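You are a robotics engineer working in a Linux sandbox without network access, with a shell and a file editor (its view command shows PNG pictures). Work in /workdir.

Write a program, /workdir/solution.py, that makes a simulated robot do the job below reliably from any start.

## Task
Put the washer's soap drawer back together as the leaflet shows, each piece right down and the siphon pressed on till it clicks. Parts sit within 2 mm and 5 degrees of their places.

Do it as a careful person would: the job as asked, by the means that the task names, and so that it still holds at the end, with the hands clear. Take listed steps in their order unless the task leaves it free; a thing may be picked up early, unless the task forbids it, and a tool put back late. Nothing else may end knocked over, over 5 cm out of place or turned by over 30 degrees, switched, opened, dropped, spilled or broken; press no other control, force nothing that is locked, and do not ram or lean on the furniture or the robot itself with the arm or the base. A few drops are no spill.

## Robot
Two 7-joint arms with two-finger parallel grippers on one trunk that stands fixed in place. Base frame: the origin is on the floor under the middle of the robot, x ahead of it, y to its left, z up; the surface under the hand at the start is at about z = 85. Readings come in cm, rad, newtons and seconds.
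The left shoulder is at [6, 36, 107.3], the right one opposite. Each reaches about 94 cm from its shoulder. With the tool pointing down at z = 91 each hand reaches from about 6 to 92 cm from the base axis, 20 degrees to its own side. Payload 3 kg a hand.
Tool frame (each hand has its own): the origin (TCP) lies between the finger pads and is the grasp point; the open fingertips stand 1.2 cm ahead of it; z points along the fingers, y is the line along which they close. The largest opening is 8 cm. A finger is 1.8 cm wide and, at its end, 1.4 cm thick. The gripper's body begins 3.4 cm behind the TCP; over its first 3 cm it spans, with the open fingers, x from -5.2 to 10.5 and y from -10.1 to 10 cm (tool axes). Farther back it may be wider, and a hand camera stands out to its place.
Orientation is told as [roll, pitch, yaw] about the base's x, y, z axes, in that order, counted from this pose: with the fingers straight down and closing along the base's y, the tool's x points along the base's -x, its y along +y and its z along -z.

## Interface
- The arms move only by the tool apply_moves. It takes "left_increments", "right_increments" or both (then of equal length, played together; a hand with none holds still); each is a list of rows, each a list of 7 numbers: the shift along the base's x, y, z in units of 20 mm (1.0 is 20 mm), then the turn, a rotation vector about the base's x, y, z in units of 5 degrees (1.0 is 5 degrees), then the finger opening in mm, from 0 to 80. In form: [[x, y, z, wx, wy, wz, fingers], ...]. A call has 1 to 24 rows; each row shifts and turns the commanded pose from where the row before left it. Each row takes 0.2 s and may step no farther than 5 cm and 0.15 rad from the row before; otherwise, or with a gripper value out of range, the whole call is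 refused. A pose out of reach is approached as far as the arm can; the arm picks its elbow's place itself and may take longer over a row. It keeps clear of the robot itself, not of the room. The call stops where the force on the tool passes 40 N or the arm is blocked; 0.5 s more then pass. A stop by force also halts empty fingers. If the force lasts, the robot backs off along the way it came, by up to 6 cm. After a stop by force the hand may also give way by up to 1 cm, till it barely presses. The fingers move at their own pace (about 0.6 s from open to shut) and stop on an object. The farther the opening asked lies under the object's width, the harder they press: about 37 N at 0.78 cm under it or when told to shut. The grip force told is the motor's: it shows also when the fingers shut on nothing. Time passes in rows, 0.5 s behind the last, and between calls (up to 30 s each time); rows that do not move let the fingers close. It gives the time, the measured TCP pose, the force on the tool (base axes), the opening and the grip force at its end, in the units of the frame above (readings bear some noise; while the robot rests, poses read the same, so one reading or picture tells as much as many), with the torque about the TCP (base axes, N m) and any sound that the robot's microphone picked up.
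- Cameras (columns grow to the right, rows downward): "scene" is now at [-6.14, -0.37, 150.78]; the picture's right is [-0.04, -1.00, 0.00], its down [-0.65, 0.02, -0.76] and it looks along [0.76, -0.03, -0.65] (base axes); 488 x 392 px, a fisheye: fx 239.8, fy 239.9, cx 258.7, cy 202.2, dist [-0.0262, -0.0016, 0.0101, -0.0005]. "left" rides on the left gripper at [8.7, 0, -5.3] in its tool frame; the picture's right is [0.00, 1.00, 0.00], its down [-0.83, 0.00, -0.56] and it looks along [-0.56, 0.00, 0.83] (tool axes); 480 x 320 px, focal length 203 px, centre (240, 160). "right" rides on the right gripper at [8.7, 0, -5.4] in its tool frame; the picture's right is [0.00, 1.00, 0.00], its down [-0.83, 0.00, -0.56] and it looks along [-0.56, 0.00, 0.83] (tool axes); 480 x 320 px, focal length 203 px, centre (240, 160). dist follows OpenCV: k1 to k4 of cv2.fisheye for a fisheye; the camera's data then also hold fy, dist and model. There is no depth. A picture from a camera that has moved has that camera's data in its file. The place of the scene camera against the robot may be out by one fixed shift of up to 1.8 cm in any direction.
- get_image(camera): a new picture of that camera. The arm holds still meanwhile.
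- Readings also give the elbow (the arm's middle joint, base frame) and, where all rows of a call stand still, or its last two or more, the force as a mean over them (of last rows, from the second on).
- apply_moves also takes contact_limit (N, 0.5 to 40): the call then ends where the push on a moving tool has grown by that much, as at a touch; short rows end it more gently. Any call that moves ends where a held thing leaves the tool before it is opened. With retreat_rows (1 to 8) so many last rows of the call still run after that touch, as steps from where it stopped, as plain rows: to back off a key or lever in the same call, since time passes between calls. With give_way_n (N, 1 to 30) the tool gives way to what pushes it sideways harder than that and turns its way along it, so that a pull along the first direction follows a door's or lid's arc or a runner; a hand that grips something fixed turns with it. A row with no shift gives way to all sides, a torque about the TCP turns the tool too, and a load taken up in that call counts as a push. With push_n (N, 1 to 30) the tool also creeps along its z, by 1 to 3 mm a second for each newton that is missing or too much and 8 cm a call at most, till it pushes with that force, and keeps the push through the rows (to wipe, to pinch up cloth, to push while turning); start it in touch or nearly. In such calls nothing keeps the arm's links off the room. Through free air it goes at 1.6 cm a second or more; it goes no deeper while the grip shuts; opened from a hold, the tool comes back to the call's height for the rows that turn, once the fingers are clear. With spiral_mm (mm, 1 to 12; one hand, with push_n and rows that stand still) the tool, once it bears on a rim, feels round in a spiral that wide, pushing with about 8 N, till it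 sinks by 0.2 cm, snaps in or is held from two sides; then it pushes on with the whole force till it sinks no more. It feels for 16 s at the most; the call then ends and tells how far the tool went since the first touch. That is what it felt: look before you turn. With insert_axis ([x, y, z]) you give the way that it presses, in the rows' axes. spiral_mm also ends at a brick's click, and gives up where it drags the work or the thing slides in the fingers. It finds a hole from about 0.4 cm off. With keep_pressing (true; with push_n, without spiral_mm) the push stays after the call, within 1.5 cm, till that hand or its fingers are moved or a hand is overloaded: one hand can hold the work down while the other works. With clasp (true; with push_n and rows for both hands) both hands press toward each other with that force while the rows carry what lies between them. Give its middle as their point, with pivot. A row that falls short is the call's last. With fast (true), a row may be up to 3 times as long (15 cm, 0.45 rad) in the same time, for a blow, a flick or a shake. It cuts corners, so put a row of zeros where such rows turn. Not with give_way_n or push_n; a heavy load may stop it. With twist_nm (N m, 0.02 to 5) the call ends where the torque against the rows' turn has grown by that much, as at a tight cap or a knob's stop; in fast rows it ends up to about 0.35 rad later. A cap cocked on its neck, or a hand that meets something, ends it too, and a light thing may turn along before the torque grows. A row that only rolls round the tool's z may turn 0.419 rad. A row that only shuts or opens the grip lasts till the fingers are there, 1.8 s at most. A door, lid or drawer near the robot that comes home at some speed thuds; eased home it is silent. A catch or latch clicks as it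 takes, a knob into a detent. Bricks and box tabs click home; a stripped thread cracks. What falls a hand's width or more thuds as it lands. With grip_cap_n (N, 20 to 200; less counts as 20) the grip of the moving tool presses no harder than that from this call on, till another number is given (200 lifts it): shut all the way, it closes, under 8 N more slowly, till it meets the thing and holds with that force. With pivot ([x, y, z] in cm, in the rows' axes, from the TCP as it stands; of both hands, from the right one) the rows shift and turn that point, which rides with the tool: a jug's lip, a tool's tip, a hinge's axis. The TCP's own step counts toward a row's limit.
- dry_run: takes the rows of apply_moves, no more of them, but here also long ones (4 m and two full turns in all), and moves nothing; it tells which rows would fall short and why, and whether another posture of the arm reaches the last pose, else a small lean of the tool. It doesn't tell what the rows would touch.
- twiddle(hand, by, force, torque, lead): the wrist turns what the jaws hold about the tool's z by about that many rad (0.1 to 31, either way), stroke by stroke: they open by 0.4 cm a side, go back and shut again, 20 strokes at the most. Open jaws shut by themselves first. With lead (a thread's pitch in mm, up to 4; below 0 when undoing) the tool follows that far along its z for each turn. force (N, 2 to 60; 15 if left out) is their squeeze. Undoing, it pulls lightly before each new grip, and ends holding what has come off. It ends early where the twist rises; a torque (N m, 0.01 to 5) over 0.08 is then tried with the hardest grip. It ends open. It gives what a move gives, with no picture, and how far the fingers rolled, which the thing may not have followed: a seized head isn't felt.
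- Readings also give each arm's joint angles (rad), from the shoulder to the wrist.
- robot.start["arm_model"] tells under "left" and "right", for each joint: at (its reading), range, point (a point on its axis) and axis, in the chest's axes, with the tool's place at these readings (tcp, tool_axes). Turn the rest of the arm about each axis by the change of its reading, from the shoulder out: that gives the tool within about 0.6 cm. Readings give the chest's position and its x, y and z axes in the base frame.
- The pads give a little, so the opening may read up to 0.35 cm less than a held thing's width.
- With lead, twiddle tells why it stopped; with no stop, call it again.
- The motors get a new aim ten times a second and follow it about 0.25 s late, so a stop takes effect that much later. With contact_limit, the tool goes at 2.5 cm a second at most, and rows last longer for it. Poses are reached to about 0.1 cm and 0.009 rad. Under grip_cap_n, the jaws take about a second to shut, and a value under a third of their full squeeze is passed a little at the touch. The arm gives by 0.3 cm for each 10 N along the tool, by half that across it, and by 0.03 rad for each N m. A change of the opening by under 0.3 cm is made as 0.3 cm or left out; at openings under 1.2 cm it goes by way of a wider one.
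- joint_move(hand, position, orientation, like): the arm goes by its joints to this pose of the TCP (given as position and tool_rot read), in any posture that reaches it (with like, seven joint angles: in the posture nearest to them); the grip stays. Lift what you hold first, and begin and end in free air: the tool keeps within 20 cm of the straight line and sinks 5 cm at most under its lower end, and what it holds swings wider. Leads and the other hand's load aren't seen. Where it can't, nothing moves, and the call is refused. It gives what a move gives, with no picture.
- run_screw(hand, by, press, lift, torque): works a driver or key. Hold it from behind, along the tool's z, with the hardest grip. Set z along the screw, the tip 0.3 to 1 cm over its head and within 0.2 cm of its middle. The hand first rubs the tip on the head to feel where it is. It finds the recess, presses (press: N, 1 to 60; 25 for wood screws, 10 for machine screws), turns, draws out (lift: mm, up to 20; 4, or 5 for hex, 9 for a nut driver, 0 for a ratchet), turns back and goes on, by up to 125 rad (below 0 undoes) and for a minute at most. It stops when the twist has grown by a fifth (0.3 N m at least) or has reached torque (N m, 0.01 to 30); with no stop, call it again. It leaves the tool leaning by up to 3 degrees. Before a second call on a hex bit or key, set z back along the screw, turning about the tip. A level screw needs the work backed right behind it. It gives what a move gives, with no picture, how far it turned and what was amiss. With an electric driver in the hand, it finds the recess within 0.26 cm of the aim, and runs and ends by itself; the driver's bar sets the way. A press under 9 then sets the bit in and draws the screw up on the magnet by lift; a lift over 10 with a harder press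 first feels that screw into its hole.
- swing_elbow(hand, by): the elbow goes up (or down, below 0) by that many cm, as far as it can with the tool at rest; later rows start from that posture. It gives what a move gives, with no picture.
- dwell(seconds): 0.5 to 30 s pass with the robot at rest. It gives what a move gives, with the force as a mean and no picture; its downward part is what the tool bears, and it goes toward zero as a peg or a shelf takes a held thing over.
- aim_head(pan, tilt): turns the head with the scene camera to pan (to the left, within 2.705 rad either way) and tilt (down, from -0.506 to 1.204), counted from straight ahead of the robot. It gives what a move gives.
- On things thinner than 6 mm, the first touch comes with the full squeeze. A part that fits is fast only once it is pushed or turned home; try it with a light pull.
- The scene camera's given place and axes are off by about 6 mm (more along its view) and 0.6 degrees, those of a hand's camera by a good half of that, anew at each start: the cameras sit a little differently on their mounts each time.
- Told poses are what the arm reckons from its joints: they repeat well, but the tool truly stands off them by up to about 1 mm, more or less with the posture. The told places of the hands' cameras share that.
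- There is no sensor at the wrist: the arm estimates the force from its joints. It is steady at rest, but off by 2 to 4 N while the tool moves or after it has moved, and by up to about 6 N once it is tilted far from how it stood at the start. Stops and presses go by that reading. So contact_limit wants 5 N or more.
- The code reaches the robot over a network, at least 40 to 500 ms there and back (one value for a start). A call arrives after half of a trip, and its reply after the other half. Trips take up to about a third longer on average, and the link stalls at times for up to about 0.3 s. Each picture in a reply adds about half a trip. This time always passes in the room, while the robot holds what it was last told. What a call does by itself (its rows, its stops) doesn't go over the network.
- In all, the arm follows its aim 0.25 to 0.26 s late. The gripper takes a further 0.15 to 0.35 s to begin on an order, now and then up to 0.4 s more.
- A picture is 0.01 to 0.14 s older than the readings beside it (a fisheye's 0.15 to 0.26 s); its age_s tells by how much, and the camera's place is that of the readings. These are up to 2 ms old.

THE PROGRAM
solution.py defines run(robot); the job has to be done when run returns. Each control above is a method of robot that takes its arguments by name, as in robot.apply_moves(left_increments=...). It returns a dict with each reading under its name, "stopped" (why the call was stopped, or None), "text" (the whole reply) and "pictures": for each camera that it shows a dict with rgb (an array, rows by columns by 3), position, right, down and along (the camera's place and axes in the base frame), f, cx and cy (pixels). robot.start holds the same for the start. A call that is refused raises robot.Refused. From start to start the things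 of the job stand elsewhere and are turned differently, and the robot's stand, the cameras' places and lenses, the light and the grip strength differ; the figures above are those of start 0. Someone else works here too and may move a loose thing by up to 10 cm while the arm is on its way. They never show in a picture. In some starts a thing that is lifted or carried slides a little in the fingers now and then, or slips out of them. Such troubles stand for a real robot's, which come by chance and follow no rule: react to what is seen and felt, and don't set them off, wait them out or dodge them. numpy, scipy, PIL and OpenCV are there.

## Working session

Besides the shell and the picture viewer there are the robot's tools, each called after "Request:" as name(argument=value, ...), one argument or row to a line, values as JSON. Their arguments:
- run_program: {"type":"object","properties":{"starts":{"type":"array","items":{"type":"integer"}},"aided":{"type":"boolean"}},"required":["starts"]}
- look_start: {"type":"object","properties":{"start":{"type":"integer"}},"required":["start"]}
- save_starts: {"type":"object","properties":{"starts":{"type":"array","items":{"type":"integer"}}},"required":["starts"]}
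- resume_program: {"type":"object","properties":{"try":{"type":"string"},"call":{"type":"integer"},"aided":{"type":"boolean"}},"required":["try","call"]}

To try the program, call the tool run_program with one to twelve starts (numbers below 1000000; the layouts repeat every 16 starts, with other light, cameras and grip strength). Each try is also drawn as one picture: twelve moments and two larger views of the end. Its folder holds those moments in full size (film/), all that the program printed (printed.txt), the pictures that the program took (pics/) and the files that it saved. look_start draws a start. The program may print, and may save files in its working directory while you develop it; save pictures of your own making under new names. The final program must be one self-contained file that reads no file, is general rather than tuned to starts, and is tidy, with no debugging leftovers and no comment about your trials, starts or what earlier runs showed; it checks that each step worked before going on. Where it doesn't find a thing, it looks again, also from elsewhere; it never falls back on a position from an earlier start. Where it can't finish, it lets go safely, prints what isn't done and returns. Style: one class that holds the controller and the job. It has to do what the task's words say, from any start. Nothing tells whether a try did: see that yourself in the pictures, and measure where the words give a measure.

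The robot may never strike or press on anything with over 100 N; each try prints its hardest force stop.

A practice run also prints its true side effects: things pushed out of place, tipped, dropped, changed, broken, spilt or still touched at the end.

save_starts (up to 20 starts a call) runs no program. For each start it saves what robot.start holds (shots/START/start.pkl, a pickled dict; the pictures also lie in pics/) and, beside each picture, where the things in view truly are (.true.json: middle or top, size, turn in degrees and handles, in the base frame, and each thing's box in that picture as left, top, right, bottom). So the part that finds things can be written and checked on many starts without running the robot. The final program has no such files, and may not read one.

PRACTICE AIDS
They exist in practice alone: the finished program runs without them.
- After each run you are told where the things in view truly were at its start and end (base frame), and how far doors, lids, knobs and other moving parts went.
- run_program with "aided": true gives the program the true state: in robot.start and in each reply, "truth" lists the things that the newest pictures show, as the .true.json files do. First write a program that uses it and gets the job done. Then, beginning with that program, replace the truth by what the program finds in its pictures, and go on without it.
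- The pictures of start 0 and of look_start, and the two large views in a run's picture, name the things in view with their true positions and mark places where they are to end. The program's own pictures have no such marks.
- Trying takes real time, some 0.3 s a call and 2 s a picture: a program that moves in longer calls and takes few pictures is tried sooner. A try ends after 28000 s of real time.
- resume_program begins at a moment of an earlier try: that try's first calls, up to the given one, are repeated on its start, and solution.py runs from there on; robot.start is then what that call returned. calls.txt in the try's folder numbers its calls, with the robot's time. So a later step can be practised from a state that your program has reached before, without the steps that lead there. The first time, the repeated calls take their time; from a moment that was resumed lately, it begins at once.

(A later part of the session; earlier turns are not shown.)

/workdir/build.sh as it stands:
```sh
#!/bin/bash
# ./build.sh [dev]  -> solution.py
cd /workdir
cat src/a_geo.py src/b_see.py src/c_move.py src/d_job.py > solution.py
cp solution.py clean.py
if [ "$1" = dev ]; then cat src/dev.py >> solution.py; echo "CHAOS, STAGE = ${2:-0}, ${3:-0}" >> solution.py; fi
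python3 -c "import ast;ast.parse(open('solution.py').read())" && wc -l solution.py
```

Request:
run_program(
  starts=[10012,10028,10015,10031,10010,10011,10000,10013,10014,10004],
  aided=false,
)

```text
start 10012: the program ran to its end; ended at 732 s after 397 calls; force stops 0; side effects: none; picture: runs/045_start10012/film.png
truly, at the start (base frame, cm): liquid gate middle [60.3, 11.5, 89.4], turned -90.0 degrees; drawer divider middle [68.8, 11.5, 89.4], turned -90.0 degrees; softener cover middle [62.2, -30.1, 87.3], turned 41.0 degrees; drawer front middle [65.4, 8.4, 89.6], turned -94.0 degrees; softener siphon middle [71.5, -18.6, 87.0], turned -130.0 degrees; leaflet middle [81.7, 10.0, 99.7], turned -90.0 degrees; laundry brush middle [61.0, 33.0, 87.1], turned -80.0 degrees; soap drawer shell middle [65.5, -5.2, 88.6], turned -90.0 degrees; drawer kit board middle [65.5, -4.0, 86.2], turned -90.0 degrees; button press lever middle [89.3, -20.1, 114.2], turned to -0.0 degrees (shut 0.0, open 45.0); button blank middle [61.0, -53.0, 85.9], turned -90.0 degrees; belt buckle middle [65.5, -54.0, 85.7], turned -90.0 degrees; button blank middle [61.0, -57.0, 85.9], turned -90.0 degrees; press ram middle [90.0, -17.0, 99.8], slid to -0.0 (shut 0.0, open 5.2); button tray middle [63.0, -57.0, 86.2], turned -90.0 degrees
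truly, at the end (base frame, cm): liquid gate middle [63.1, -8.7, 89.8], turned -90.0 degrees; drawer divider middle [68.5, -5.2, 89.8], turned -90.0 degrees; softener cover middle [68.4, -10.3, 91.7], turned -90.0 degrees; drawer front middle [65.5, 5.3, 89.8], turned -90.0 degrees; softener siphon middle [68.5, -12.4, 90.1], turned -35.0 degrees; laundry brush middle [61.0, 33.0, 87.1], turned -80.0 degrees; button blank middle [61.0, -53.0, 85.9], turned -90.0 degrees; laundry soap bar middle [61.0, 50.0, 86.7], turned -75.0 degrees; button blank middle [61.0, -57.0, 85.9], turned -90.0 degrees; button tray middle [63.0, -57.0, 86.2], turned -90.0 degrees; button blank middle [61.0, -61.0, 85.9], turned -90.0 degrees; belt buckle middle [65.5, -54.0, 85.7], turned -90.0 degrees; belt buckle middle [65.5, -60.0, 85.7], turned -90.0 degrees; ink pad middle [61.5, -73.0, 85.8], turned -90.0 degrees; plastic jug middle [63.0, 65.9, 91.3], turned 90.0 degrees; ultrasonic timer middle [85.7, -41.5, 89.6], turned to 0.0 degrees (shut 0.0, open 270.0)
truly, parts that move: button press lever turns from 0 (shut) to 45 (open) degrees: -0 at the start, -0 to -0 on the way, -0 at the end; press ram slides from 0 (shut) to 52 (open) mm: -0 at the start, -0 to -0 on the way, -0 at the end; laundry scale tare button slides from 0 (shut) to 2 (open) mm: -0 at the start, -0 to -0 on the way, -0 at the end; ultrasonic timer turns from 0 (shut) to 270 (open) degrees: 0 at the start, 0 to 0 on the way, 0 at the end; sealer arm turns from -28 (shut) to 0 (open) degrees: -28 at the start, -28 to -28 on the way, -28 at the end; printer switch turns from 0 (shut) to 50 (open) degrees: -0 at the start, -0 to -0 on the way, -0 at the end
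The drawer is back together.

start 10028: the program ran to its end; ended at 809 s after 403 calls; force stops 0; side effects: none; picture: runs/045_start10028/film.png
truly, at the start (base frame, cm): liquid gate middle [60.3, 11.5, 89.4], turned -90.0 degrees; drawer divider middle [68.8, 11.5, 89.4], turned -90.0 degrees; softener cover middle [62.2, -30.1, 87.3], turned 41.0 degrees; drawer front middle [65.4, 8.4, 89.6], turned -94.0 degrees; softener siphon middle [71.5, -18.6, 87.0], turned -130.0 degrees; button press lever middle [89.3, -20.1, 114.2], turned to -0.0 degrees (shut 0.0, open 45.0); button blank middle [61.0, -53.0, 85.9], turned -90.0 degrees; leaflet middle [81.7, 10.0, 99.7], turned -90.0 degrees; belt buckle middle [65.5, -54.0, 85.7], turned -90.0 degrees; button blank middle [61.0, -57.0, 85.9], turned -90.0 degrees; ultrasonic timer middle [85.7, -41.5, 89.6], turned to 0.0 degrees (shut 0.0, open 270.0); laundry brush middle [61.0, 33.0, 87.1], turned -80.0 degrees; button tray middle [63.0, -57.0, 86.2], turned -90.0 degrees; press ram middle [90.0, -17.0, 99.8], slid to -0.0 (shut 0.0, open 5.2); soap drawer shell middle [65.5, -5.2, 88.6], turned -90.0 degrees; belt buckle middle [65.5, -60.0, 85.7], turned -90.0 degrees
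truly, at the end (base frame, cm): liquid gate middle [63.2, -8.6, 89.8], turned -89.0 degrees; drawer divider middle [68.5, -5.1, 89.8], turned -89.0 degrees; softener cover middle [68.5, -10.2, 91.7], turned -90.0 degrees; drawer front middle [65.4, 5.4, 89.8], turned -90.0 degrees; softener siphon middle [68.5, -12.3, 90.1], turned -14.0 degrees; laundry brush middle [61.0, 33.0, 87.1], turned -80.0 degrees; button blank middle [61.0, -53.0, 85.9], turned -90.0 degrees; laundry soap bar middle [61.0, 50.0, 86.7], turned -75.0 degrees; button blank middle [61.0, -57.0, 85.9], turned -90.0 degrees; button tray middle [63.0, -57.0, 86.2], turned -90.0 degrees; button blank middle [61.0, -61.0, 85.9], turned -90.0 degrees; belt buckle middle [65.5, -54.0, 85.7], turned -90.0 degrees; belt buckle middle [65.5, -60.0, 85.7], turned -90.0 degrees; ink pad middle [61.5, -73.0, 85.8], turned -90.0 degrees; plastic jug middle [63.0, 65.9, 91.3], turned 90.0 degrees; ultrasonic timer middle [85.7, -41.5, 89.6], turned to 0.0 degrees (shut 0.0, open 270.0)
truly, parts that move: button press lever turns from 0 (shut) to 45 (open) degrees: -0 at the start, -0 to -0 on the way, -0 at the end; ultrasonic timer turns from 0 (shut) to 270 (open) degrees: 0 at the start, 0 to 0 on the way, 0 at the end; press ram slides from 0 (shut) to 52 (open) mm: -0 at the start, -0 to -0 on the way, -0 at the end; laundry scale tare button slides from 0 (shut) to 2 (open) mm: -0 at the start, -0 to -0 on the way, -0 at the end; sealer arm turns from -28 (shut) to 0 (open) degrees: -28 at the start, -28 to -28 on the way, -28 at the end; printer switch turns from 0 (shut) to 50 (open) degrees: -0 at the start, -0 to -0 on the way, -0 at the end
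Setback: not where it was: cover.
The drawer is back together.

start 10015: the program ran to its end; ended at 674 s after 360 calls; force stops 0; side effects: none; picture: runs/045_start10015/film.png
truly, at the start (base frame, cm): liquid gate middle [60.3, 16.5, 89.4], turned -90.0 degrees; drawer divider middle [68.8, 16.5, 89.4], turned -90.0 degrees; softener cover middle [70.3, -27.7, 87.2], turned -16.0 degrees; drawer front middle [61.4, 19.5, 89.6], turned 92.0 degrees; softener siphon middle [60.9, -15.2, 87.0], turned 130.0 degrees; button press lever middle [89.3, -15.1, 114.2], turned to -0.0 degrees (shut 0.0, open 45.0); soap drawer shell middle [65.5, -0.2, 88.6], turned -90.0 degrees; press ram middle [90.0, -12.0, 99.8], slid to -0.0 (shut 0.0, open 5.2); drawer kit board middle [65.5, 1.0, 86.2], turned -90.0 degrees; laundry brush middle [61.0, 38.0, 87.1], turned -80.0 degrees; ultrasonic timer middle [85.7, -36.5, 89.6], turned to 0.0 degrees (shut 0.0, open 270.0); button blank middle [61.0, -48.0, 85.9], turned -90.0 degrees; belt buckle middle [65.5, -49.0, 85.7], turned -90.0 degrees; button blank middle [61.0, -52.0, 85.9], turned -90.0 degrees; leaflet middle [81.7, 15.0, 99.7], turned -90.0 degrees; button tray middle [63.0, -52.0, 86.2], turned -90.0 degrees
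truly, at the end (base frame, cm): liquid gate middle [63.2, -3.8, 89.8], turned -90.0 degrees; drawer divider middle [68.5, -0.2, 89.8], turned -90.0 degrees; softener cover middle [68.5, -5.4, 91.7], turned -90.0 degrees; drawer front middle [65.5, 10.3, 89.8], turned -90.0 degrees; softener siphon middle [68.5, -7.4, 90.1], turned -178.0 degrees; laundry brush middle [61.0, 38.0, 87.1], turned -80.0 degrees; button blank middle [61.0, -48.0, 85.9], turned -90.0 degrees; laundry soap bar middle [61.0, 55.0, 86.7], turned -75.0 degrees; button blank middle [61.0, -52.0, 85.9], turned -90.0 degrees; button tray middle [63.0, -52.0, 86.2], turned -90.0 degrees; button blank middle [61.0, -56.0, 85.9], turned -90.0 degrees; belt buckle middle [65.5, -49.0, 85.7], turned -90.0 degrees; belt buckle middle [65.5, -55.0, 85.7], turned -90.0 degrees; ink pad middle [61.5, -68.0, 85.8], turned -90.0 degrees; plastic jug middle [63.0, 70.9, 91.3], turned 90.0 degrees; ultrasonic timer middle [85.7, -36.5, 89.6], turned to 0.0 degrees (shut 0.0, open 270.0)
truly, parts that move: button press lever turns from 0 (shut) to 45 (open) degrees: -0 at the start, -0 to -0 on the way, -0 at the end; press ram slides from 0 (shut) to 52 (open) mm: -0 at the start, -0 to -0 on the way, -0 at the end; ultrasonic timer turns from 0 (shut) to 270 (open) degrees: 0 at the start, 0 to 0 on the way, 0 at the end; till key 3 slides from 0 (shut) to 3 (open) mm: -0 at the start, -0 to -0 on the way, -0 at the end; sealer arm turns from -28 (shut) to 0 (open) degrees: -28 at the start, -28 to -28 on the way, -28 at the end; till drawer slides from 0 (shut) to 140 (open) mm: 0 at the start, 0 to 0 on the way, 0 at the end
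The drawer is back together.

start 10031: the program ran to its end; ended at 675 s after 377 calls; force stops 0; side effects: none; picture: runs/045_start10031/film.png
truly, at the start (base frame, cm): liquid gate middle [60.3, 16.5, 89.4], turned -90.0 degrees; drawer divider middle [68.8, 16.5, 89.4], turned -90.0 degrees; softener cover middle [70.3, -27.7, 87.2], turned -16.0 degrees; drawer front middle [61.4, 19.5, 89.6], turned 92.0 degrees; softener siphon middle [60.9, -15.2, 87.0], turned 130.0 degrees; laundry brush middle [61.0, 38.0, 87.1], turned -80.0 degrees; leaflet middle [81.7, 15.0, 99.7], turned -90.0 degrees; soap drawer shell middle [65.5, -0.2, 88.6], turned -90.0 degrees; drawer kit board middle [65.5, 1.0, 86.2], turned -90.0 degrees; button blank middle [61.0, -48.0, 85.9], turned -90.0 degrees; button press lever middle [89.3, -15.1, 114.2], turned to -0.0 degrees (shut 0.0, open 45.0); laundry soap bar middle [61.0, 55.0, 86.7], turned -75.0 degrees; belt buckle middle [65.5, -49.0, 85.7], turned -90.0 degrees; button blank middle [61.0, -52.0, 85.9], turned -90.0 degrees
truly, at the end (base frame, cm): liquid gate middle [63.3, -3.8, 89.8], turned -90.0 degrees; drawer divider middle [68.5, -0.2, 89.8], turned -90.0 degrees; softener cover middle [68.5, -5.3, 91.7], turned -90.0 degrees; drawer front middle [65.6, 10.3, 89.8], turned -90.0 degrees; softener siphon middle [68.6, -7.4, 90.1], turned -164.0 degrees; laundry brush middle [61.0, 38.0, 87.1], turned -80.0 degrees; button blank middle [61.0, -48.0, 85.9], turned -90.0 degrees; laundry soap bar middle [61.0, 55.0, 86.7], turned -75.0 degrees; button blank middle [61.0, -52.0, 85.9], turned -90.0 degrees; button tray middle [63.0, -52.0, 86.2], turned -90.0 degrees; button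 blank middle [61.0, -56.0, 85.9], turned -90.0 degrees; belt buckle middle [65.5, -49.0, 85.7], turned -90.0 degrees; belt buckle middle [65.5, -55.0, 85.7], turned -90.0 degrees; ink pad middle [61.5, -68.0, 85.8], turned -90.0 degrees; plastic jug middle [63.0, 70.9, 91.3], turned 90.0 degrees; ultrasonic timer middle [85.7, -36.5, 89.6], turned to 0.0 degrees (shut 0.0, open 270.0)
truly, parts that move: button press lever turns from 0 (shut) to 45 (open) degrees: -0 at the start, -0 to -0 on the way, -0 at the end; laundry scale tare button slides from 0 (shut) to 2 (open) mm: -0 at the start, -0 to -0 on the way, -0 at the end; press ram slides from 0 (shut) to 52 (open) mm: -0 at the start, -0 to -0 on the way, -0 at the end; ultrasonic timer turns from 0 (shut) to 270 (open) degrees: 0 at the start, 0 to 0 on the way, 0 at the end; sealer arm turns from -28 (shut) to 0 (open) degrees: -28 at the start, -28 to -28 on the way, -28 at the end; till drawer slides from 0 (shut) to 140 (open) mm: 0 at the start, 0 to 0 on the way, 0 at the end
Setback: not where it was: siphon.
The drawer is back together.

start 10010: the program ran to its end; ended at 969 s after 476 calls; force stops 0; side effects: none; picture: runs/045_start10010/film.png
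truly, at the start (base frame, cm): liquid gate middle [60.3, 21.5, 89.4], turned -90.0 degrees; drawer divider middle [68.8, 21.5, 89.4], turned -90.0 degrees; softener cover middle [57.0, -16.8, 87.3], turned -136.0 degrees; drawer front middle [62.6, 26.0, 89.6], turned 78.0 degrees; softener siphon middle [67.6, -16.4, 87.0], turned -171.0 degrees; button press lever middle [89.3, -10.1, 114.2], turned to -0.0 degrees (shut 0.0, open 45.0); laundry brush middle [61.0, 43.0, 87.1], turned -80.0 degrees; press ram middle [90.0, -7.0, 99.8], slid to -0.0 (shut 0.0, open 5.2); soap drawer shell middle [65.5, 4.8, 88.6], turned -90.0 degrees; ultrasonic timer middle [85.7, -31.5, 89.6], turned to 0.0 degrees (shut 0.0, open 270.0); laundry soap bar middle [61.0, 60.0, 86.7], turned -75.0 degrees; leaflet middle [81.7, 20.0, 99.7], turned -90.0 degrees; drawer kit board middle [65.5, 6.0, 86.2], turned -90.0 degrees; button blank middle [61.0, -43.0, 85.9], turned -90.0 degrees; belt buckle middle [65.5, -44.0, 85.7], turned -90.0 degrees; print key middle [91.0, 47.0, 95.7], slid to -0.0 (shut 0.0, open 0.3)
truly, at the end (base frame, cm): liquid gate middle [63.3, 1.2, 89.8], turned -89.0 degrees; drawer divider middle [68.5, 4.8, 89.8], turned -90.0 degrees; softener cover middle [68.6, -0.4, 91.7], turned -90.0 degrees; drawer front middle [65.6, 15.2, 89.8], turned -90.0 degrees; softener siphon middle [68.6, -2.4, 90.1], turned -152.0 degrees; laundry brush middle [61.0, 43.0, 87.1], turned -80.0 degrees; button blank middle [61.0, -43.0, 85.9], turned -90.0 degrees; laundry soap bar middle [61.0, 60.0, 86.7], turned -75.0 degrees; button blank middle [61.0, -47.0, 85.9], turned -90.0 degrees; button tray middle [63.0, -47.0, 86.2], turned -90.0 degrees; button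 blank middle [61.0, -51.0, 85.9], turned -90.0 degrees; belt buckle middle [65.5, -44.0, 85.7], turned -90.0 degrees; belt buckle middle [65.5, -50.0, 85.7], turned -90.0 degrees; ink pad middle [61.5, -63.0, 85.8], turned -90.0 degrees; plastic jug middle [63.0, 75.9, 91.3], turned 90.0 degrees; ultrasonic timer middle [85.7, -31.5, 89.6], turned to 0.0 degrees (shut 0.0, open 270.0)
truly, parts that move: button press lever turns from 0 (shut) to 45 (open) degrees: -0 at the start, -0 to -0 on the way, -0 at the end; press ram slides from 0 (shut) to 52 (open) mm: -0 at the start, -0 to -0 on the way, -0 at the end; ultrasonic timer turns from 0 (shut) to 270 (open) degrees: 0 at the start, 0 to 0 on the way, 0 at the end; print key slides from 0 (shut) to 3 (open) mm: -0 at the start, -0 to -0 on the way, -0 at the end; laundry scale tare button slides from 0 (shut) to 2 (open) mm: -0 at the start, -0 to -0 on the way, -0 at the end; till key 2 slides from 0 (shut) to 3 (open) mm: -0 at the start, -0 to -0 on the way, -0 at the end; sealer arm turns from -28 (shut) to 0 (open) degrees: -28 at the start, -28 to -28 on the way, -28 at the end
Setback: the gate has slipped out of the fingers.
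Setback: the gate has slipped out of the fingers.
The drawer is back together.

start 10011: the program ran to its end; ended at 3617 s after 1810 calls; force stops 2, the hardest at 40 N; side effects: none; picture: runs/045_start10011/film.png
truly, at the start (base frame, cm): liquid gate middle [55.3, 16.5, 89.4], turned -90.0 degrees; drawer divider middle [63.8, 16.5, 89.4], turned -90.0 degrees; softener cover middle [54.7, -17.4, 87.3], turned 178.0 degrees; drawer front middle [60.7, 21.8, 89.6], turned -73.0 degrees; softener siphon middle [61.7, -25.1, 87.0], turned -149.0 degrees; laundry brush middle [56.0, 38.0, 87.1], turned -80.0 degrees; button press lever middle [84.3, -15.1, 114.2], turned to -0.0 degrees (shut 0.0, open 45.0); press ram middle [85.0, -12.0, 99.8], slid to -0.0 (shut 0.0, open 5.2); soap drawer shell middle [60.5, -0.2, 88.6], turned -90.0 degrees; leaflet middle [76.7, 15.0, 99.7], turned -90.0 degrees; drawer kit board middle [60.5, 1.0, 86.2], turned -90.0 degrees; laundry soap bar middle [56.0, 55.0, 86.7], turned -75.0 degrees; ultrasonic timer middle [80.7, -36.5, 89.6], turned to 0.0 degrees (shut 0.0, open 270.0); button blank middle [56.0, -48.0, 85.9], turned -90.0 degrees; belt buckle middle [60.5, -49.0, 85.7], turned -90.0 degrees; button blank middle [56.0, -52.0, 85.9], turned -90.0 degrees
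truly, at the end (base frame, cm): liquid gate middle [48.7, 5.8, 89.6], turned 110.0 degrees; drawer divider middle [52.5, 10.9, 89.9], turned -70.0 degrees; softener cover middle [54.0, 6.1, 92.1], turned -70.0 degrees; drawer front middle [46.1, 19.7, 89.2], turned -70.0 degrees; softener siphon middle [55.0, 4.1, 90.5], turned -120.0 degrees; laundry brush middle [56.0, 38.0, 87.1], turned -80.0 degrees; button blank middle [56.0, -48.0, 85.9], turned -90.0 degrees; laundry soap bar middle [56.0, 55.0, 86.7], turned -75.0 degrees; button blank middle [56.0, -52.0, 85.9], turned -90.0 degrees; button tray middle [58.0, -52.0, 86.2], turned -90.0 degrees; button blank middle [56.0, -56.0, 85.9], turned -90.0 degrees; belt buckle middle [60.5, -49.0, 85.7], turned -90.0 degrees; belt buckle middle [60.5, -55.0, 85.7], turned -90.0 degrees; ink pad middle [56.5, -68.0, 85.8], turned -90.0 degrees; plastic jug middle [58.0, 70.9, 91.3], turned 90.0 degrees; soap drawer shell middle [49.9, 9.8, 88.5], turned -70.0 degrees
truly, parts that move: button press lever turns from 0 (shut) to 45 (open) degrees: -0 at the start, -0 to -0 on the way, -0 at the end; press ram slides from 0 (shut) to 52 (open) mm: -0 at the start, -0 to -0 on the way, -0 at the end; ultrasonic timer turns from 0 (shut) to 270 (open) degrees: 0 at the start, 0 to 0 on the way, 0 at the end; laundry scale tare button slides from 0 (shut) to 2 (open) mm: -0 at the start, -0 to -0 on the way, -0 at the end; sealer arm turns from -28 (shut) to 0 (open) degrees: -28 at the start, -28 to -28 on the way, -28 at the end; till key 1 slides from 0 (shut) to 3 (open) mm: -0 at the start, -0 to -0 on the way, -0 at the end; till key 2 slides from 0 (shut) to 3 (open) mm: -0 at the start, -0 to -0 on the way, -0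 at the end; till key 4 slides from 0 (shut) to 3 (open) mm: -0 at the start, -0 to -0 on the way, -0 at the end
Setback: the front has slipped out of the fingers.
Setback: the drawer's shell was not where it had been.
Setback: the drawer's shell was not where it had been.
Setback: the drawer's shell was not where it had been.
Setback: the front has slipped out of the fingers.
Setback: the front has slipped out of the fingers.
Setback: the front has not gone home.
Setback: the drawer's shell was not where it had been.
Setback: the drawer's shell was not where it had been.
Setback: the front has slipped out of the fingers.
Setback: the front has not gone home.
Setback: the drawer's shell was not where it had been.
Setback: the drawer's shell was not where it had been.
Setback: not where it was: front.
Setback: the gate does not sit in its place.
Setback: the gate has not gone home.
Setback: the gate has not gone home.
Setback: the gate has not gone home.
Setback: the gate has not gone home.
Setback: the gate has not gone home.
Setback: the gate has not gone home.
Setback: the cover does not sit in its place.
Setback: the front does not sit in its place.
Setback: the front has not gone home.
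Setback: the front has slipped out of the fingers.
Setback: the divider does not sit in its place.
Giving up: there is no room for a hand over the drawer.
Not done: divider.

start 10000: the program ran to its end; ended at 852 s after 458 calls; force stops 0; side effects: none; picture: runs/045_start10000/film.png
truly, at the start (base frame, cm): liquid gate middle [50.3, 11.5, 89.4], turned -90.0 degrees; drawer divider middle [58.8, 11.5, 89.4], turned -90.0 degrees; softener cover middle [66.2, -31.9, 86.8], turned 20.0 degrees; drawer front middle [49.9, 19.7, 89.6], turned 135.0 degrees; softener siphon middle [53.3, -25.0, 87.0], turned 168.0 degrees; button press lever middle [79.3, -20.1, 114.2], turned to -0.0 degrees (shut 0.0, open 45.0); press ram middle [80.0, -17.0, 99.8], slid to -0.0 (shut 0.0, open 5.2); sealer arm middle [80.4, 12.4, 102.1], turned to -28.0 degrees (shut -28.0, open 0.0); leaflet middle [71.7, 10.0, 99.7], turned -90.0 degrees; print key middle [81.0, 37.0, 95.7], slid to -0.0 (shut 0.0, open 0.3); printer switch middle [81.3, 43.0, 96.5], turned to -0.0 degrees (shut 0.0, open 50.0); laundry brush middle [51.0, 33.0, 87.1], turned -80.0 degrees; ultrasonic timer middle [75.7, -41.5, 89.6], turned to 0.0 degrees (shut 0.0, open 270.0); soap drawer shell middle [55.5, -5.2, 88.6], turned -90.0 degrees; drawer kit board middle [55.5, -4.0, 86.2], turned -90.0 degrees; till key 1 middle [82.2, -53.8, 98.7], slid to -0.0 (shut 0.0, open 0.3)
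truly, at the end (base frame, cm): liquid gate middle [53.3, -8.7, 89.8], turned -89.0 degrees; drawer divider middle [58.6, -5.1, 89.8], turned -89.0 degrees; softener cover middle [58.7, -10.2, 91.7], turned -89.0 degrees; drawer front middle [55.5, 5.3, 89.8], turned -89.0 degrees; softener siphon middle [58.6, -12.3, 90.1], turned -78.0 degrees; laundry brush middle [51.0, 33.0, 87.1], turned -80.0 degrees; button blank middle [51.0, -53.0, 85.9], turned -90.0 degrees; laundry soap bar middle [51.0, 50.0, 86.7], turned -75.0 degrees; button blank middle [51.0, -57.0, 85.9], turned -90.0 degrees; button tray middle [53.0, -57.0, 86.2], turned -90.0 degrees; button blank middle [51.0, -61.0, 85.9], turned -90.0 degrees; belt buckle middle [55.5, -54.0, 85.7], turned -90.0 degrees; belt buckle middle [55.5, -60.0, 85.7], turned -90.0 degrees; ink pad middle [51.5, -73.0, 85.8], turned -90.0 degrees; plastic jug middle [53.0, 65.9, 91.3], turned 90.0 degrees; ultrasonic timer middle [75.7, -41.5, 89.6], turned to 0.0 degrees (shut 0.0, open 270.0)
truly, parts that move: button press lever turns from 0 (shut) to 45 (open) degrees: -0 at the start, -0 to -0 on the way, -0 at the end; press ram slides from 0 (shut) to 52 (open) mm: -0 at the start, -0 to -0 on the way, -0 at the end; sealer arm turns from -28 (shut) to 0 (open) degrees: -28 at the start, -28 to -28 on the way, -28 at the end; print key slides from 0 (shut) to 3 (open) mm: -0 at the start, -0 to -0 on the way, -0 at the end; printer switch turns from 0 (shut) to 50 (open) degrees: -0 at the start, -0 to -0 on the way, -0 at the end; ultrasonic timer turns from 0 (shut) to 270 (open) degrees: 0 at the start, 0 to 0 on the way, 0 at the end; till key 1 slides from 0 (shut) to 3 (open) mm: -0 at the start, -0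 to -0 on the way, -0 at the end; till key 4 slides from 0 (shut) to 3 (open) mm: -0 at the start, -0 to -0 on the way, -0 at the end
Setback: the fingers missed the siphon.
Setback: the siphon has slipped out of the fingers.
Setback: the siphon has slipped out of the fingers.
The drawer is back together.

start 10013: the program ran to its end; ended at 1225 s after 621 calls; force stops 0; side effects: none; picture: runs/045_start10013/film.png
truly, at the start (base frame, cm): liquid gate middle [60.3, 11.5, 89.4], turned -90.0 degrees; drawer divider middle [68.8, 11.5, 89.4], turned -90.0 degrees; softener cover middle [58.2, -26.2, 87.3], turned 95.0 degrees; drawer front middle [69.3, 23.5, 89.6], turned 6.0 degrees; softener siphon middle [74.6, -14.2, 87.0], turned -18.0 degrees; laundry brush middle [61.0, 33.0, 87.1], turned -80.0 degrees; leaflet middle [81.7, 10.0, 99.7], turned -90.0 degrees; soap drawer shell middle [65.5, -5.2, 88.6], turned -90.0 degrees; laundry soap bar middle [61.0, 50.0, 86.7], turned -75.0 degrees; drawer kit board middle [65.5, -4.0, 86.2], turned -90.0 degrees; button press lever middle [89.3, -20.1, 114.2], turned to -0.0 degrees (shut 0.0, open 45.0); print key middle [91.0, 37.0, 95.7], slid to -0.0 (shut 0.0, open 0.3); printer switch middle [91.3, 43.0, 96.5], turned to -0.0 degrees (shut 0.0, open 50.0); press ram middle [90.0, -17.0, 99.8], slid to -0.0 (shut 0.0, open 5.2); laundry scale tare button middle [78.7, 54.6, 88.1], slid to -0.0 (shut 0.0, open 0.2)
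truly, at the end (base frame, cm): liquid gate middle [63.2, -8.8, 89.8], turned -90.0 degrees; drawer divider middle [68.5, -5.2, 89.8], turned -90.0 degrees; softener cover middle [68.6, -10.4, 91.7], turned -90.0 degrees; drawer front middle [65.5, 5.3, 89.8], turned -90.0 degrees; softener siphon middle [68.5, -12.4, 90.1], turned 1.0 degrees; laundry brush middle [61.0, 33.0, 87.1], turned -80.0 degrees; button blank middle [61.0, -53.0, 85.9], turned -90.0 degrees; laundry soap bar middle [61.0, 50.0, 86.7], turned -75.0 degrees; button blank middle [61.0, -57.0, 85.9], turned -90.0 degrees; button tray middle [63.0, -57.0, 86.2], turned -90.0 degrees; button blank middle [61.0, -61.0, 85.9], turned -90.0 degrees; belt buckle middle [65.5, -54.0, 85.7], turned -90.0 degrees; belt buckle middle [65.5, -60.0, 85.7], turned -90.0 degrees; ink pad middle [61.5, -73.0, 85.8], turned -90.0 degrees; plastic jug middle [63.0, 65.9, 91.3], turned 90.0 degrees; ultrasonic timer middle [85.7, -41.5, 89.6], turned to 0.0 degrees (shut 0.0, open 270.0)
truly, parts that move: button press lever turns from 0 (shut) to 45 (open) degrees: -0 at the start, -0 to -0 on the way, -0 at the end; print key slides from 0 (shut) to 3 (open) mm: -0 at the start, -0 to -0 on the way, -0 at the end; printer switch turns from 0 (shut) to 50 (open) degrees: -0 at the start, -0 to -0 on the way, -0 at the end; press ram slides from 0 (shut) to 52 (open) mm: -0 at the start, -0 to -0 on the way, -0 at the end; laundry scale tare button slides from 0 (shut) to 2 (open) mm: -0 at the start, -0 to -0 on the way, -0 at the end; sealer arm turns from -28 (shut) to 0 (open) degrees: -28 at the start, -28 to -28 on the way, -28 at the end; ultrasonic timer turns from 0 (shut) to 270 (open) degrees: 0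 at the start, 0 to 0 on the way, 0 at the end; sealer heat dial turns from 0 (shut) to 240 (open) degrees: 0 at the start, 0 to 0 on the way, 0 at the end
Setback: the fingers missed the siphon.
Setback: the fingers missed the cover.
The drawer is back together.

start 10014: the program ran to its end; ended at 590 s after 315 calls; force stops 0; side effects: none; picture: runs/045_start10014/film.png
truly, at the start (base frame, cm): liquid gate middle [65.3, 11.5, 89.4], turned -90.0 degrees; drawer divider middle [73.8, 11.5, 89.4], turned -90.0 degrees; softener cover middle [62.9, -24.4, 87.3], turned -111.0 degrees; drawer front middle [63.7, 18.2, 89.6], turned 115.0 degrees; softener siphon middle [79.3, -26.2, 87.0], turned 3.0 degrees; laundry brush middle [66.0, 33.0, 87.1], turned -80.0 degrees; soap drawer shell middle [70.5, -5.2, 88.6], turned -90.0 degrees; drawer kit board middle [70.5, -4.0, 86.2], turned -90.0 degrees; leaflet middle [86.7, 10.0, 99.7], turned -90.0 degrees; laundry soap bar middle [66.0, 50.0, 86.7], turned -75.0 degrees; button blank middle [66.0, -53.0, 85.9], turned -90.0 degrees; button press lever middle [94.3, -20.1, 114.2], turned to -0.0 degrees (shut 0.0, open 45.0)
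truly, at the end (base frame, cm): liquid gate middle [68.2, -8.7, 89.8], turned -90.0 degrees; drawer divider middle [73.5, -5.2, 89.8], turned -89.0 degrees; softener cover middle [73.6, -10.3, 91.7], turned -90.0 degrees; drawer front middle [70.5, 5.2, 89.8], turned -90.0 degrees; softener siphon middle [73.6, -12.4, 90.1], turned 157.0 degrees; laundry brush middle [66.0, 33.0, 87.1], turned -80.0 degrees; button blank middle [66.0, -53.0, 85.9], turned -90.0 degrees; laundry soap bar middle [66.0, 50.0, 86.7], turned -75.0 degrees; button blank middle [66.0, -57.0, 85.9], turned -90.0 degrees; button tray middle [68.0, -57.0, 86.2], turned -90.0 degrees; button blank middle [66.0, -61.0, 85.9], turned -90.0 degrees; belt buckle middle [70.5, -54.0, 85.7], turned -90.0 degrees; belt buckle middle [70.5, -60.0, 85.7], turned -90.0 degrees; ink pad middle [66.5, -73.0, 85.8], turned -90.0 degrees; plastic jug middle [68.0, 65.9, 91.3], turned 90.0 degrees
truly, parts that move: button press lever turns from 0 (shut) to 45 (open) degrees: -0 at the start, -0 to -0 on the way, -0 at the end; laundry scale tare button slides from 0 (shut) to 2 (open) mm: -0 at the start, -0 to -0 on the way, -0 at the end; press ram slides from 0 (shut) to 52 (open) mm: -0 at the start, -0 to -0 on the way, -0 at the end; ultrasonic timer turns from 0 (shut) to 270 (open) degrees: 0 at the start, 0 to 0 on the way, 0 at the end; sealer arm turns from -28 (shut) to 0 (open) degrees: -28 at the start, -28 to -28 on the way, -28 at the end; printer switch turns from 0 (shut) to 50 (open) degrees: -0 at the start, -0 to -0 on the way, -0 at the end
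The drawer is back together.

start 10004: the program ran to its end; ended at 733 s after 336 calls; force stops 0; side effects: none; picture: runs/045_start10004/film.png
truly, at the start (base frame, cm): liquid gate middle [60.3, 6.5, 89.4], turned -90.0 degrees; drawer divider middle [68.8, 6.5, 89.4], turned -90.0 degrees; softener cover middle [64.8, -35.1, 87.3], turned -104.0 degrees; drawer front middle [54.7, 10.0, 89.4], turned -86.0 degrees; softener siphon middle [73.6, -24.4, 87.0], turned 134.0 degrees; button press lever middle [89.3, -25.1, 114.2], turned to -0.0 degrees (shut 0.0, open 45.0); leaflet middle [81.7, 5.0, 99.7], turned -90.0 degrees; soap drawer shell middle [65.5, -10.2, 88.6], turned -90.0 degrees; laundry brush middle [61.0, 28.0, 87.1], turned -80.0 degrees; press ram middle [90.0, -22.0, 99.8], slid to -0.0 (shut 0.0, open 5.2); drawer kit board middle [65.5, -9.0, 86.2], turned -90.0 degrees; button blank middle [61.0, -58.0, 85.9], turned -90.0 degrees; ultrasonic timer middle [85.7, -46.5, 89.6], turned to 0.0 degrees (shut 0.0, open 270.0); belt buckle middle [65.5, -59.0, 85.7], turned -90.0 degrees
truly, at the end (base frame, cm): liquid gate middle [63.2, -13.8, 89.8], turned -90.0 degrees; drawer divider middle [68.6, -10.2, 89.8], turned -90.0 degrees; softener cover middle [68.6, -15.3, 91.7], turned -90.0 degrees; drawer front middle [65.5, 0.3, 89.8], turned -90.0 degrees; softener siphon middle [68.5, -17.4, 90.1], turned 166.0 degrees; laundry brush middle [61.0, 28.0, 87.1], turned -80.0 degrees; button blank middle [61.0, -58.0, 85.9], turned -90.0 degrees; laundry soap bar middle [61.0, 45.0, 86.7], turned -75.0 degrees; button blank middle [61.0, -62.0, 85.9], turned -90.0 degrees; button tray middle [63.0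, -62.0, 86.2], turned -90.0 degrees; button blank middle [61.0, -66.0, 85.9], turned -90.0 degrees; belt buckle middle [65.5, -59.0, 85.7], turned -90.0 degrees; belt buckle middle [65.5, -65.0, 85.7], turned -90.0 degrees; ink pad middle [61.5, -78.0, 85.8], turned -90.0 degrees; plastic jug middle [63.0, 60.9, 91.3], turned 90.0 degrees; ultrasonic timer middle [85.7, -46.5, 89.6], turned to 0.0 degrees (shut 0.0, open 270.0)
truly, parts that move: button press lever turns from 0 (shut) to 45 (open) degrees: -0 at the start, -0 to -0 on the way, -0 at the end; press ram slides from 0 (shut) to 52 (open) mm: -0 at the start, -0 to -0 on the way, -0 at the end; ultrasonic timer turns from 0 (shut) to 270 (open) degrees: 0 at the start, 0 to 0 on the way, 0 at the end; laundry scale tare button slides from 0 (shut) to 2 (open) mm: -0 at the start, -0 to -0 on the way, -0 at the end; sealer arm turns from -28 (shut) to 0 (open) degrees: -28 at the start, -28 to -28 on the way, -28 at the end; printer switch turns from 0 (shut) to 50 (open) degrees: -0 at the start, -0 to -0 on the way, -0 at the end
Setback: not where it was: cover.
The drawer is back together.
```

```bash
cd /workdir
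cat > sh.py <<'E'
"""contact sheet of a clean run: sh.py RUNDIR from to [cols] [width]"""
import cv2,numpy as np,glob,sys
d=f'runs/{sys.argv[1]}/pics/'; a,b=int(sys.argv[2]),int(sys.argv[3]); cols=int(sys.argv[4]) if len(sys.argv)>4 else 5; w=int(sys.argv[5]) if len(sys.argv)>5 else 312
num=lambda f:int(f.split('/')[-1].split('_')[0])
fs=[f for f in sorted(glob.glob(d+'*.png'),key=num) if a<=num(f)<=b]; ims=[]
for f in fs:
    im=cv2.resize(np.ascontiguousarray(cv2.imread(f)[::-1,::-1]),(w,w*2//3),interpolation=cv2.INTER_AREA); cv2.putText(im,f.split('/')[-1][:-4],(4,14),0,.5,(0,255,255),2); ims.append(im)
while len(ims)%cols: ims.append(np.zeros_like(ims[0]))
cv2.imwrite('v/a.png',np.vstack([np.hstack(ims[i:i+cols]) for i in range(0,len(ims),cols)])); print(len(fs))
E
python3 sh.py 045_start10011 255 480; head -5 runs/045_start10011/printed.txt
```

```text
31
Setback: the front has slipped out of the fingers.
Setback: the drawer's shell was not where it had been.
Setback: the drawer's shell was not where it had been.
Setback: the drawer's shell was not where it had been.
Setback: the front has slipped out of the fingers.
```

View /workdir/v/a.png

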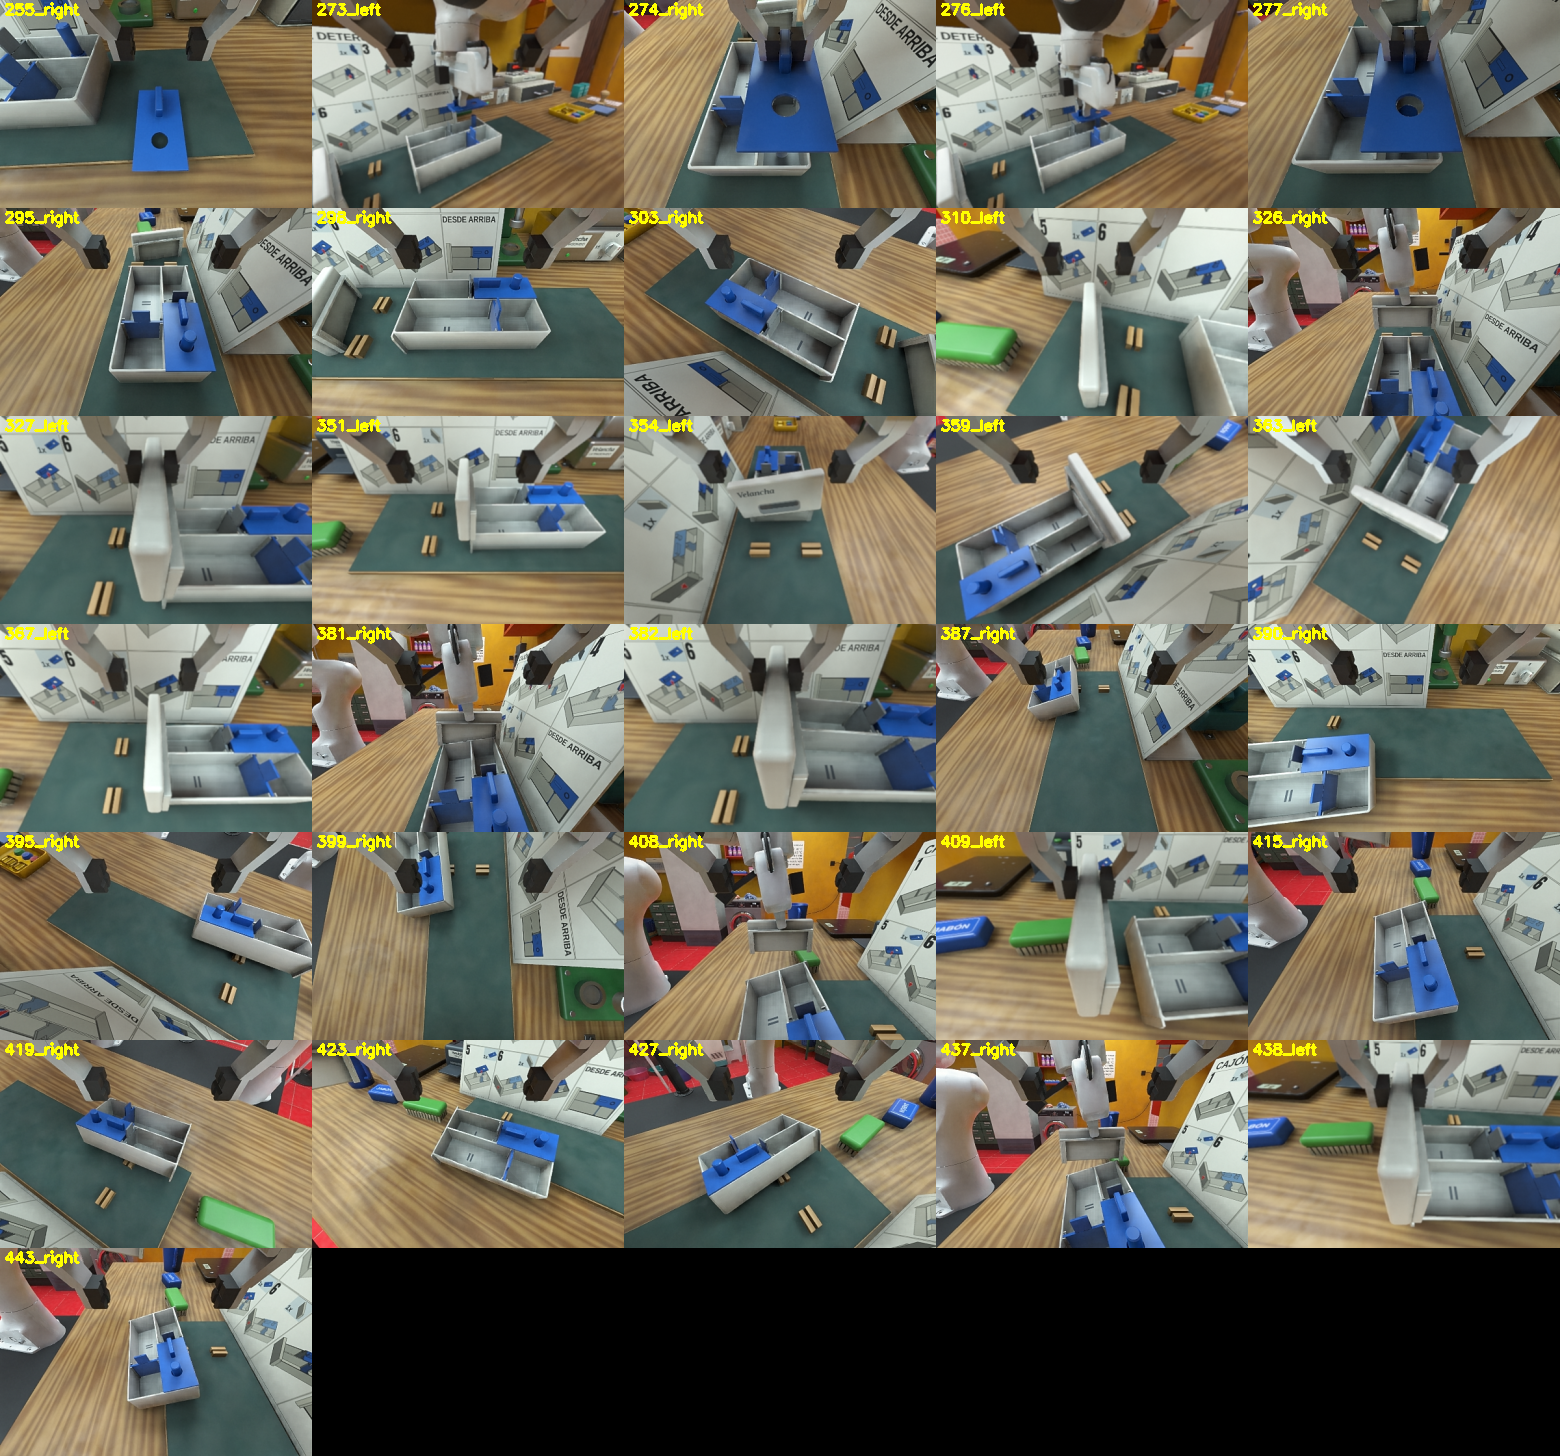

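```bash
cd /workdir && python3 - <<'E'
import cv2,numpy as np,glob
d='runs/045_start10011/pics/'
fs=['326_right','327_left','351_left','354_left','359_left','363_left','367_left','381_right','382_left']
ims=[]
for f in fs:
    im=np.ascontiguousarray(cv2.imread(d+f+'.png')[::-1,::-1]); im=cv2.resize(im[30:290,100:400],None,fx=1.7,fy=1.7,interpolation=cv2.INTER_CUBIC); cv2.putText(im,f,(4,14),0,.5,(0,255,255),2); ims.append(im)
cv2.imwrite('v/a.png',np.vstack([np.hstack(ims[i:i+3]) for i in range(0,len(ims),3)]))
E
sed -n 305,400p runs/045_start10011/calls.txt | awk '{printf "%s:%s:%s ", $1,$2,substr($4,1,3)}'; echo; cat res.py; cat dv.sh
```

```text
305:644.8:app 306:645.3:dry 307:647.0:app 308:647.4:get 309:648.1:dry 310:653.2:app 311:653.7:get 312:654.4:dry 313:660.2:app 314:661.7:app 315:662.2:get 316:662.9:dry 317:668.6:app 318:672.4:app 319:672.9:get 320:682.9:app 321:683.4:dry 322:688.0:app 323:688.6:get 324:690.8:app 325:692.1:app 326:694.8:app 327:696.7:app 328:698.9:app 329:700.4:app 330:702.3:app 331:702.8:dry 332:704.5:app 333:705.0:dry 334:710.7:app 335:712.0:app 336:712.5:get 337:713.1:get 338:714.0:dry 339:718.7:app 340:719.2:dry 341:721.5:app 342:721.9:get 343:722.6:dry 344:727.7:app 345:728.2:get 346:728.9:dry 347:734.6:app 348:739.6:app 349:740.0:get 350:740.6:dry 351:746.3:app 352:748.6:app 353:749.0:get 354:750.2:dry 355:755.9:app 356:756.4:dry 357:758.8:app 358:760.7:app 359:761.1:dry 360:766.9:app 361:768.3:app 362:768.9:get 363:769.5:get 364:770.3:dry 365:773.2:app 366:773.6:dry 367:775.9:app 368:776.3:get 369:777.0:dry 370:782.9:app 371:784.5:app 372:784.9:get 373:785.7:dry 374:791.4:app 375:795.1:app 376:795.5:get 377:796.2:dry 378:802.0:app 379:803.5:app 380:804.1:get 381:805.2:dry 382:811.0:app 383:813.5:app 384:814.1:dry 385:817.2:app 386:817.7:dry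 387:823.5:app 388:824.8:app 389:825.4:get 390:826.0:get 391:826.8:dry 392:829.9:app 393:830.4:dry 394:832.7:app 395:833.1:get 396:833.8:dry 397:834.3:dry 398:834.7:dry 399:835.1:dry 400:835.5:dry 
"""python3 res.py RUN START CALL [chaos]: dev build that resumes at the picture taken at CALL"""
import sys,os,pickle,base64
r,s,n=map(int,sys.argv[1:4]); d='runs/%03d_start%d'%(r,s)
os.system('./build.sh dev '+(sys.argv[4] if len(sys.argv)>4 else '0'))
snaps=pickle.load(open(d+'/snaps.pkl','rb')); log=pickle.load(open(d+'/log.pkl','rb'))
assert n in snaps,[k for k in snaps if abs(k-n)<20]
open('solution.py','a').write('RESUME = %r\n'%base64.b64encode(pickle.dumps((log[0][2],pickle.loads(snaps[n]),n))))
first=next(st for st in (pickle.loads(b)[1] for b in snaps.values()) if st.get('site') is not None)
open('solution.py','a').write('STAND = np.array(%r)\n'%first['places']['shell'].tolist())
#!/bin/bash
# dv.sh RUN START [from] [to]  : compact dev log
f=$(printf "/workdir/runs/%03d_start%d/dev.txt" $1 $2)
awk -v a=${3:-0} -v b=${4:-99999} '{ if (match($0,/#[0-9]+/)) n=substr($0,RSTART+1,RLENGTH-1)+0; if (n>=a && n<=b) print }' $f | sed -E -e 's/stopped in row ([0-9]*) \([a-z]* hand\): the force on the tool changed.*/TOUCH r\1/' -e 's/ age 0//' -e 's/ +/ /g; s/\[ /[/g; s/ \]/]/g' -e '/ fit |hold change|^ shell/s/\[[-0-9. ]*\] yaw/yaw/' -e 's/yaw /y/g; s/tilt /t/g; s/\| err/e/; s/hold change/hold/' | uniq | cut -c1-150
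```

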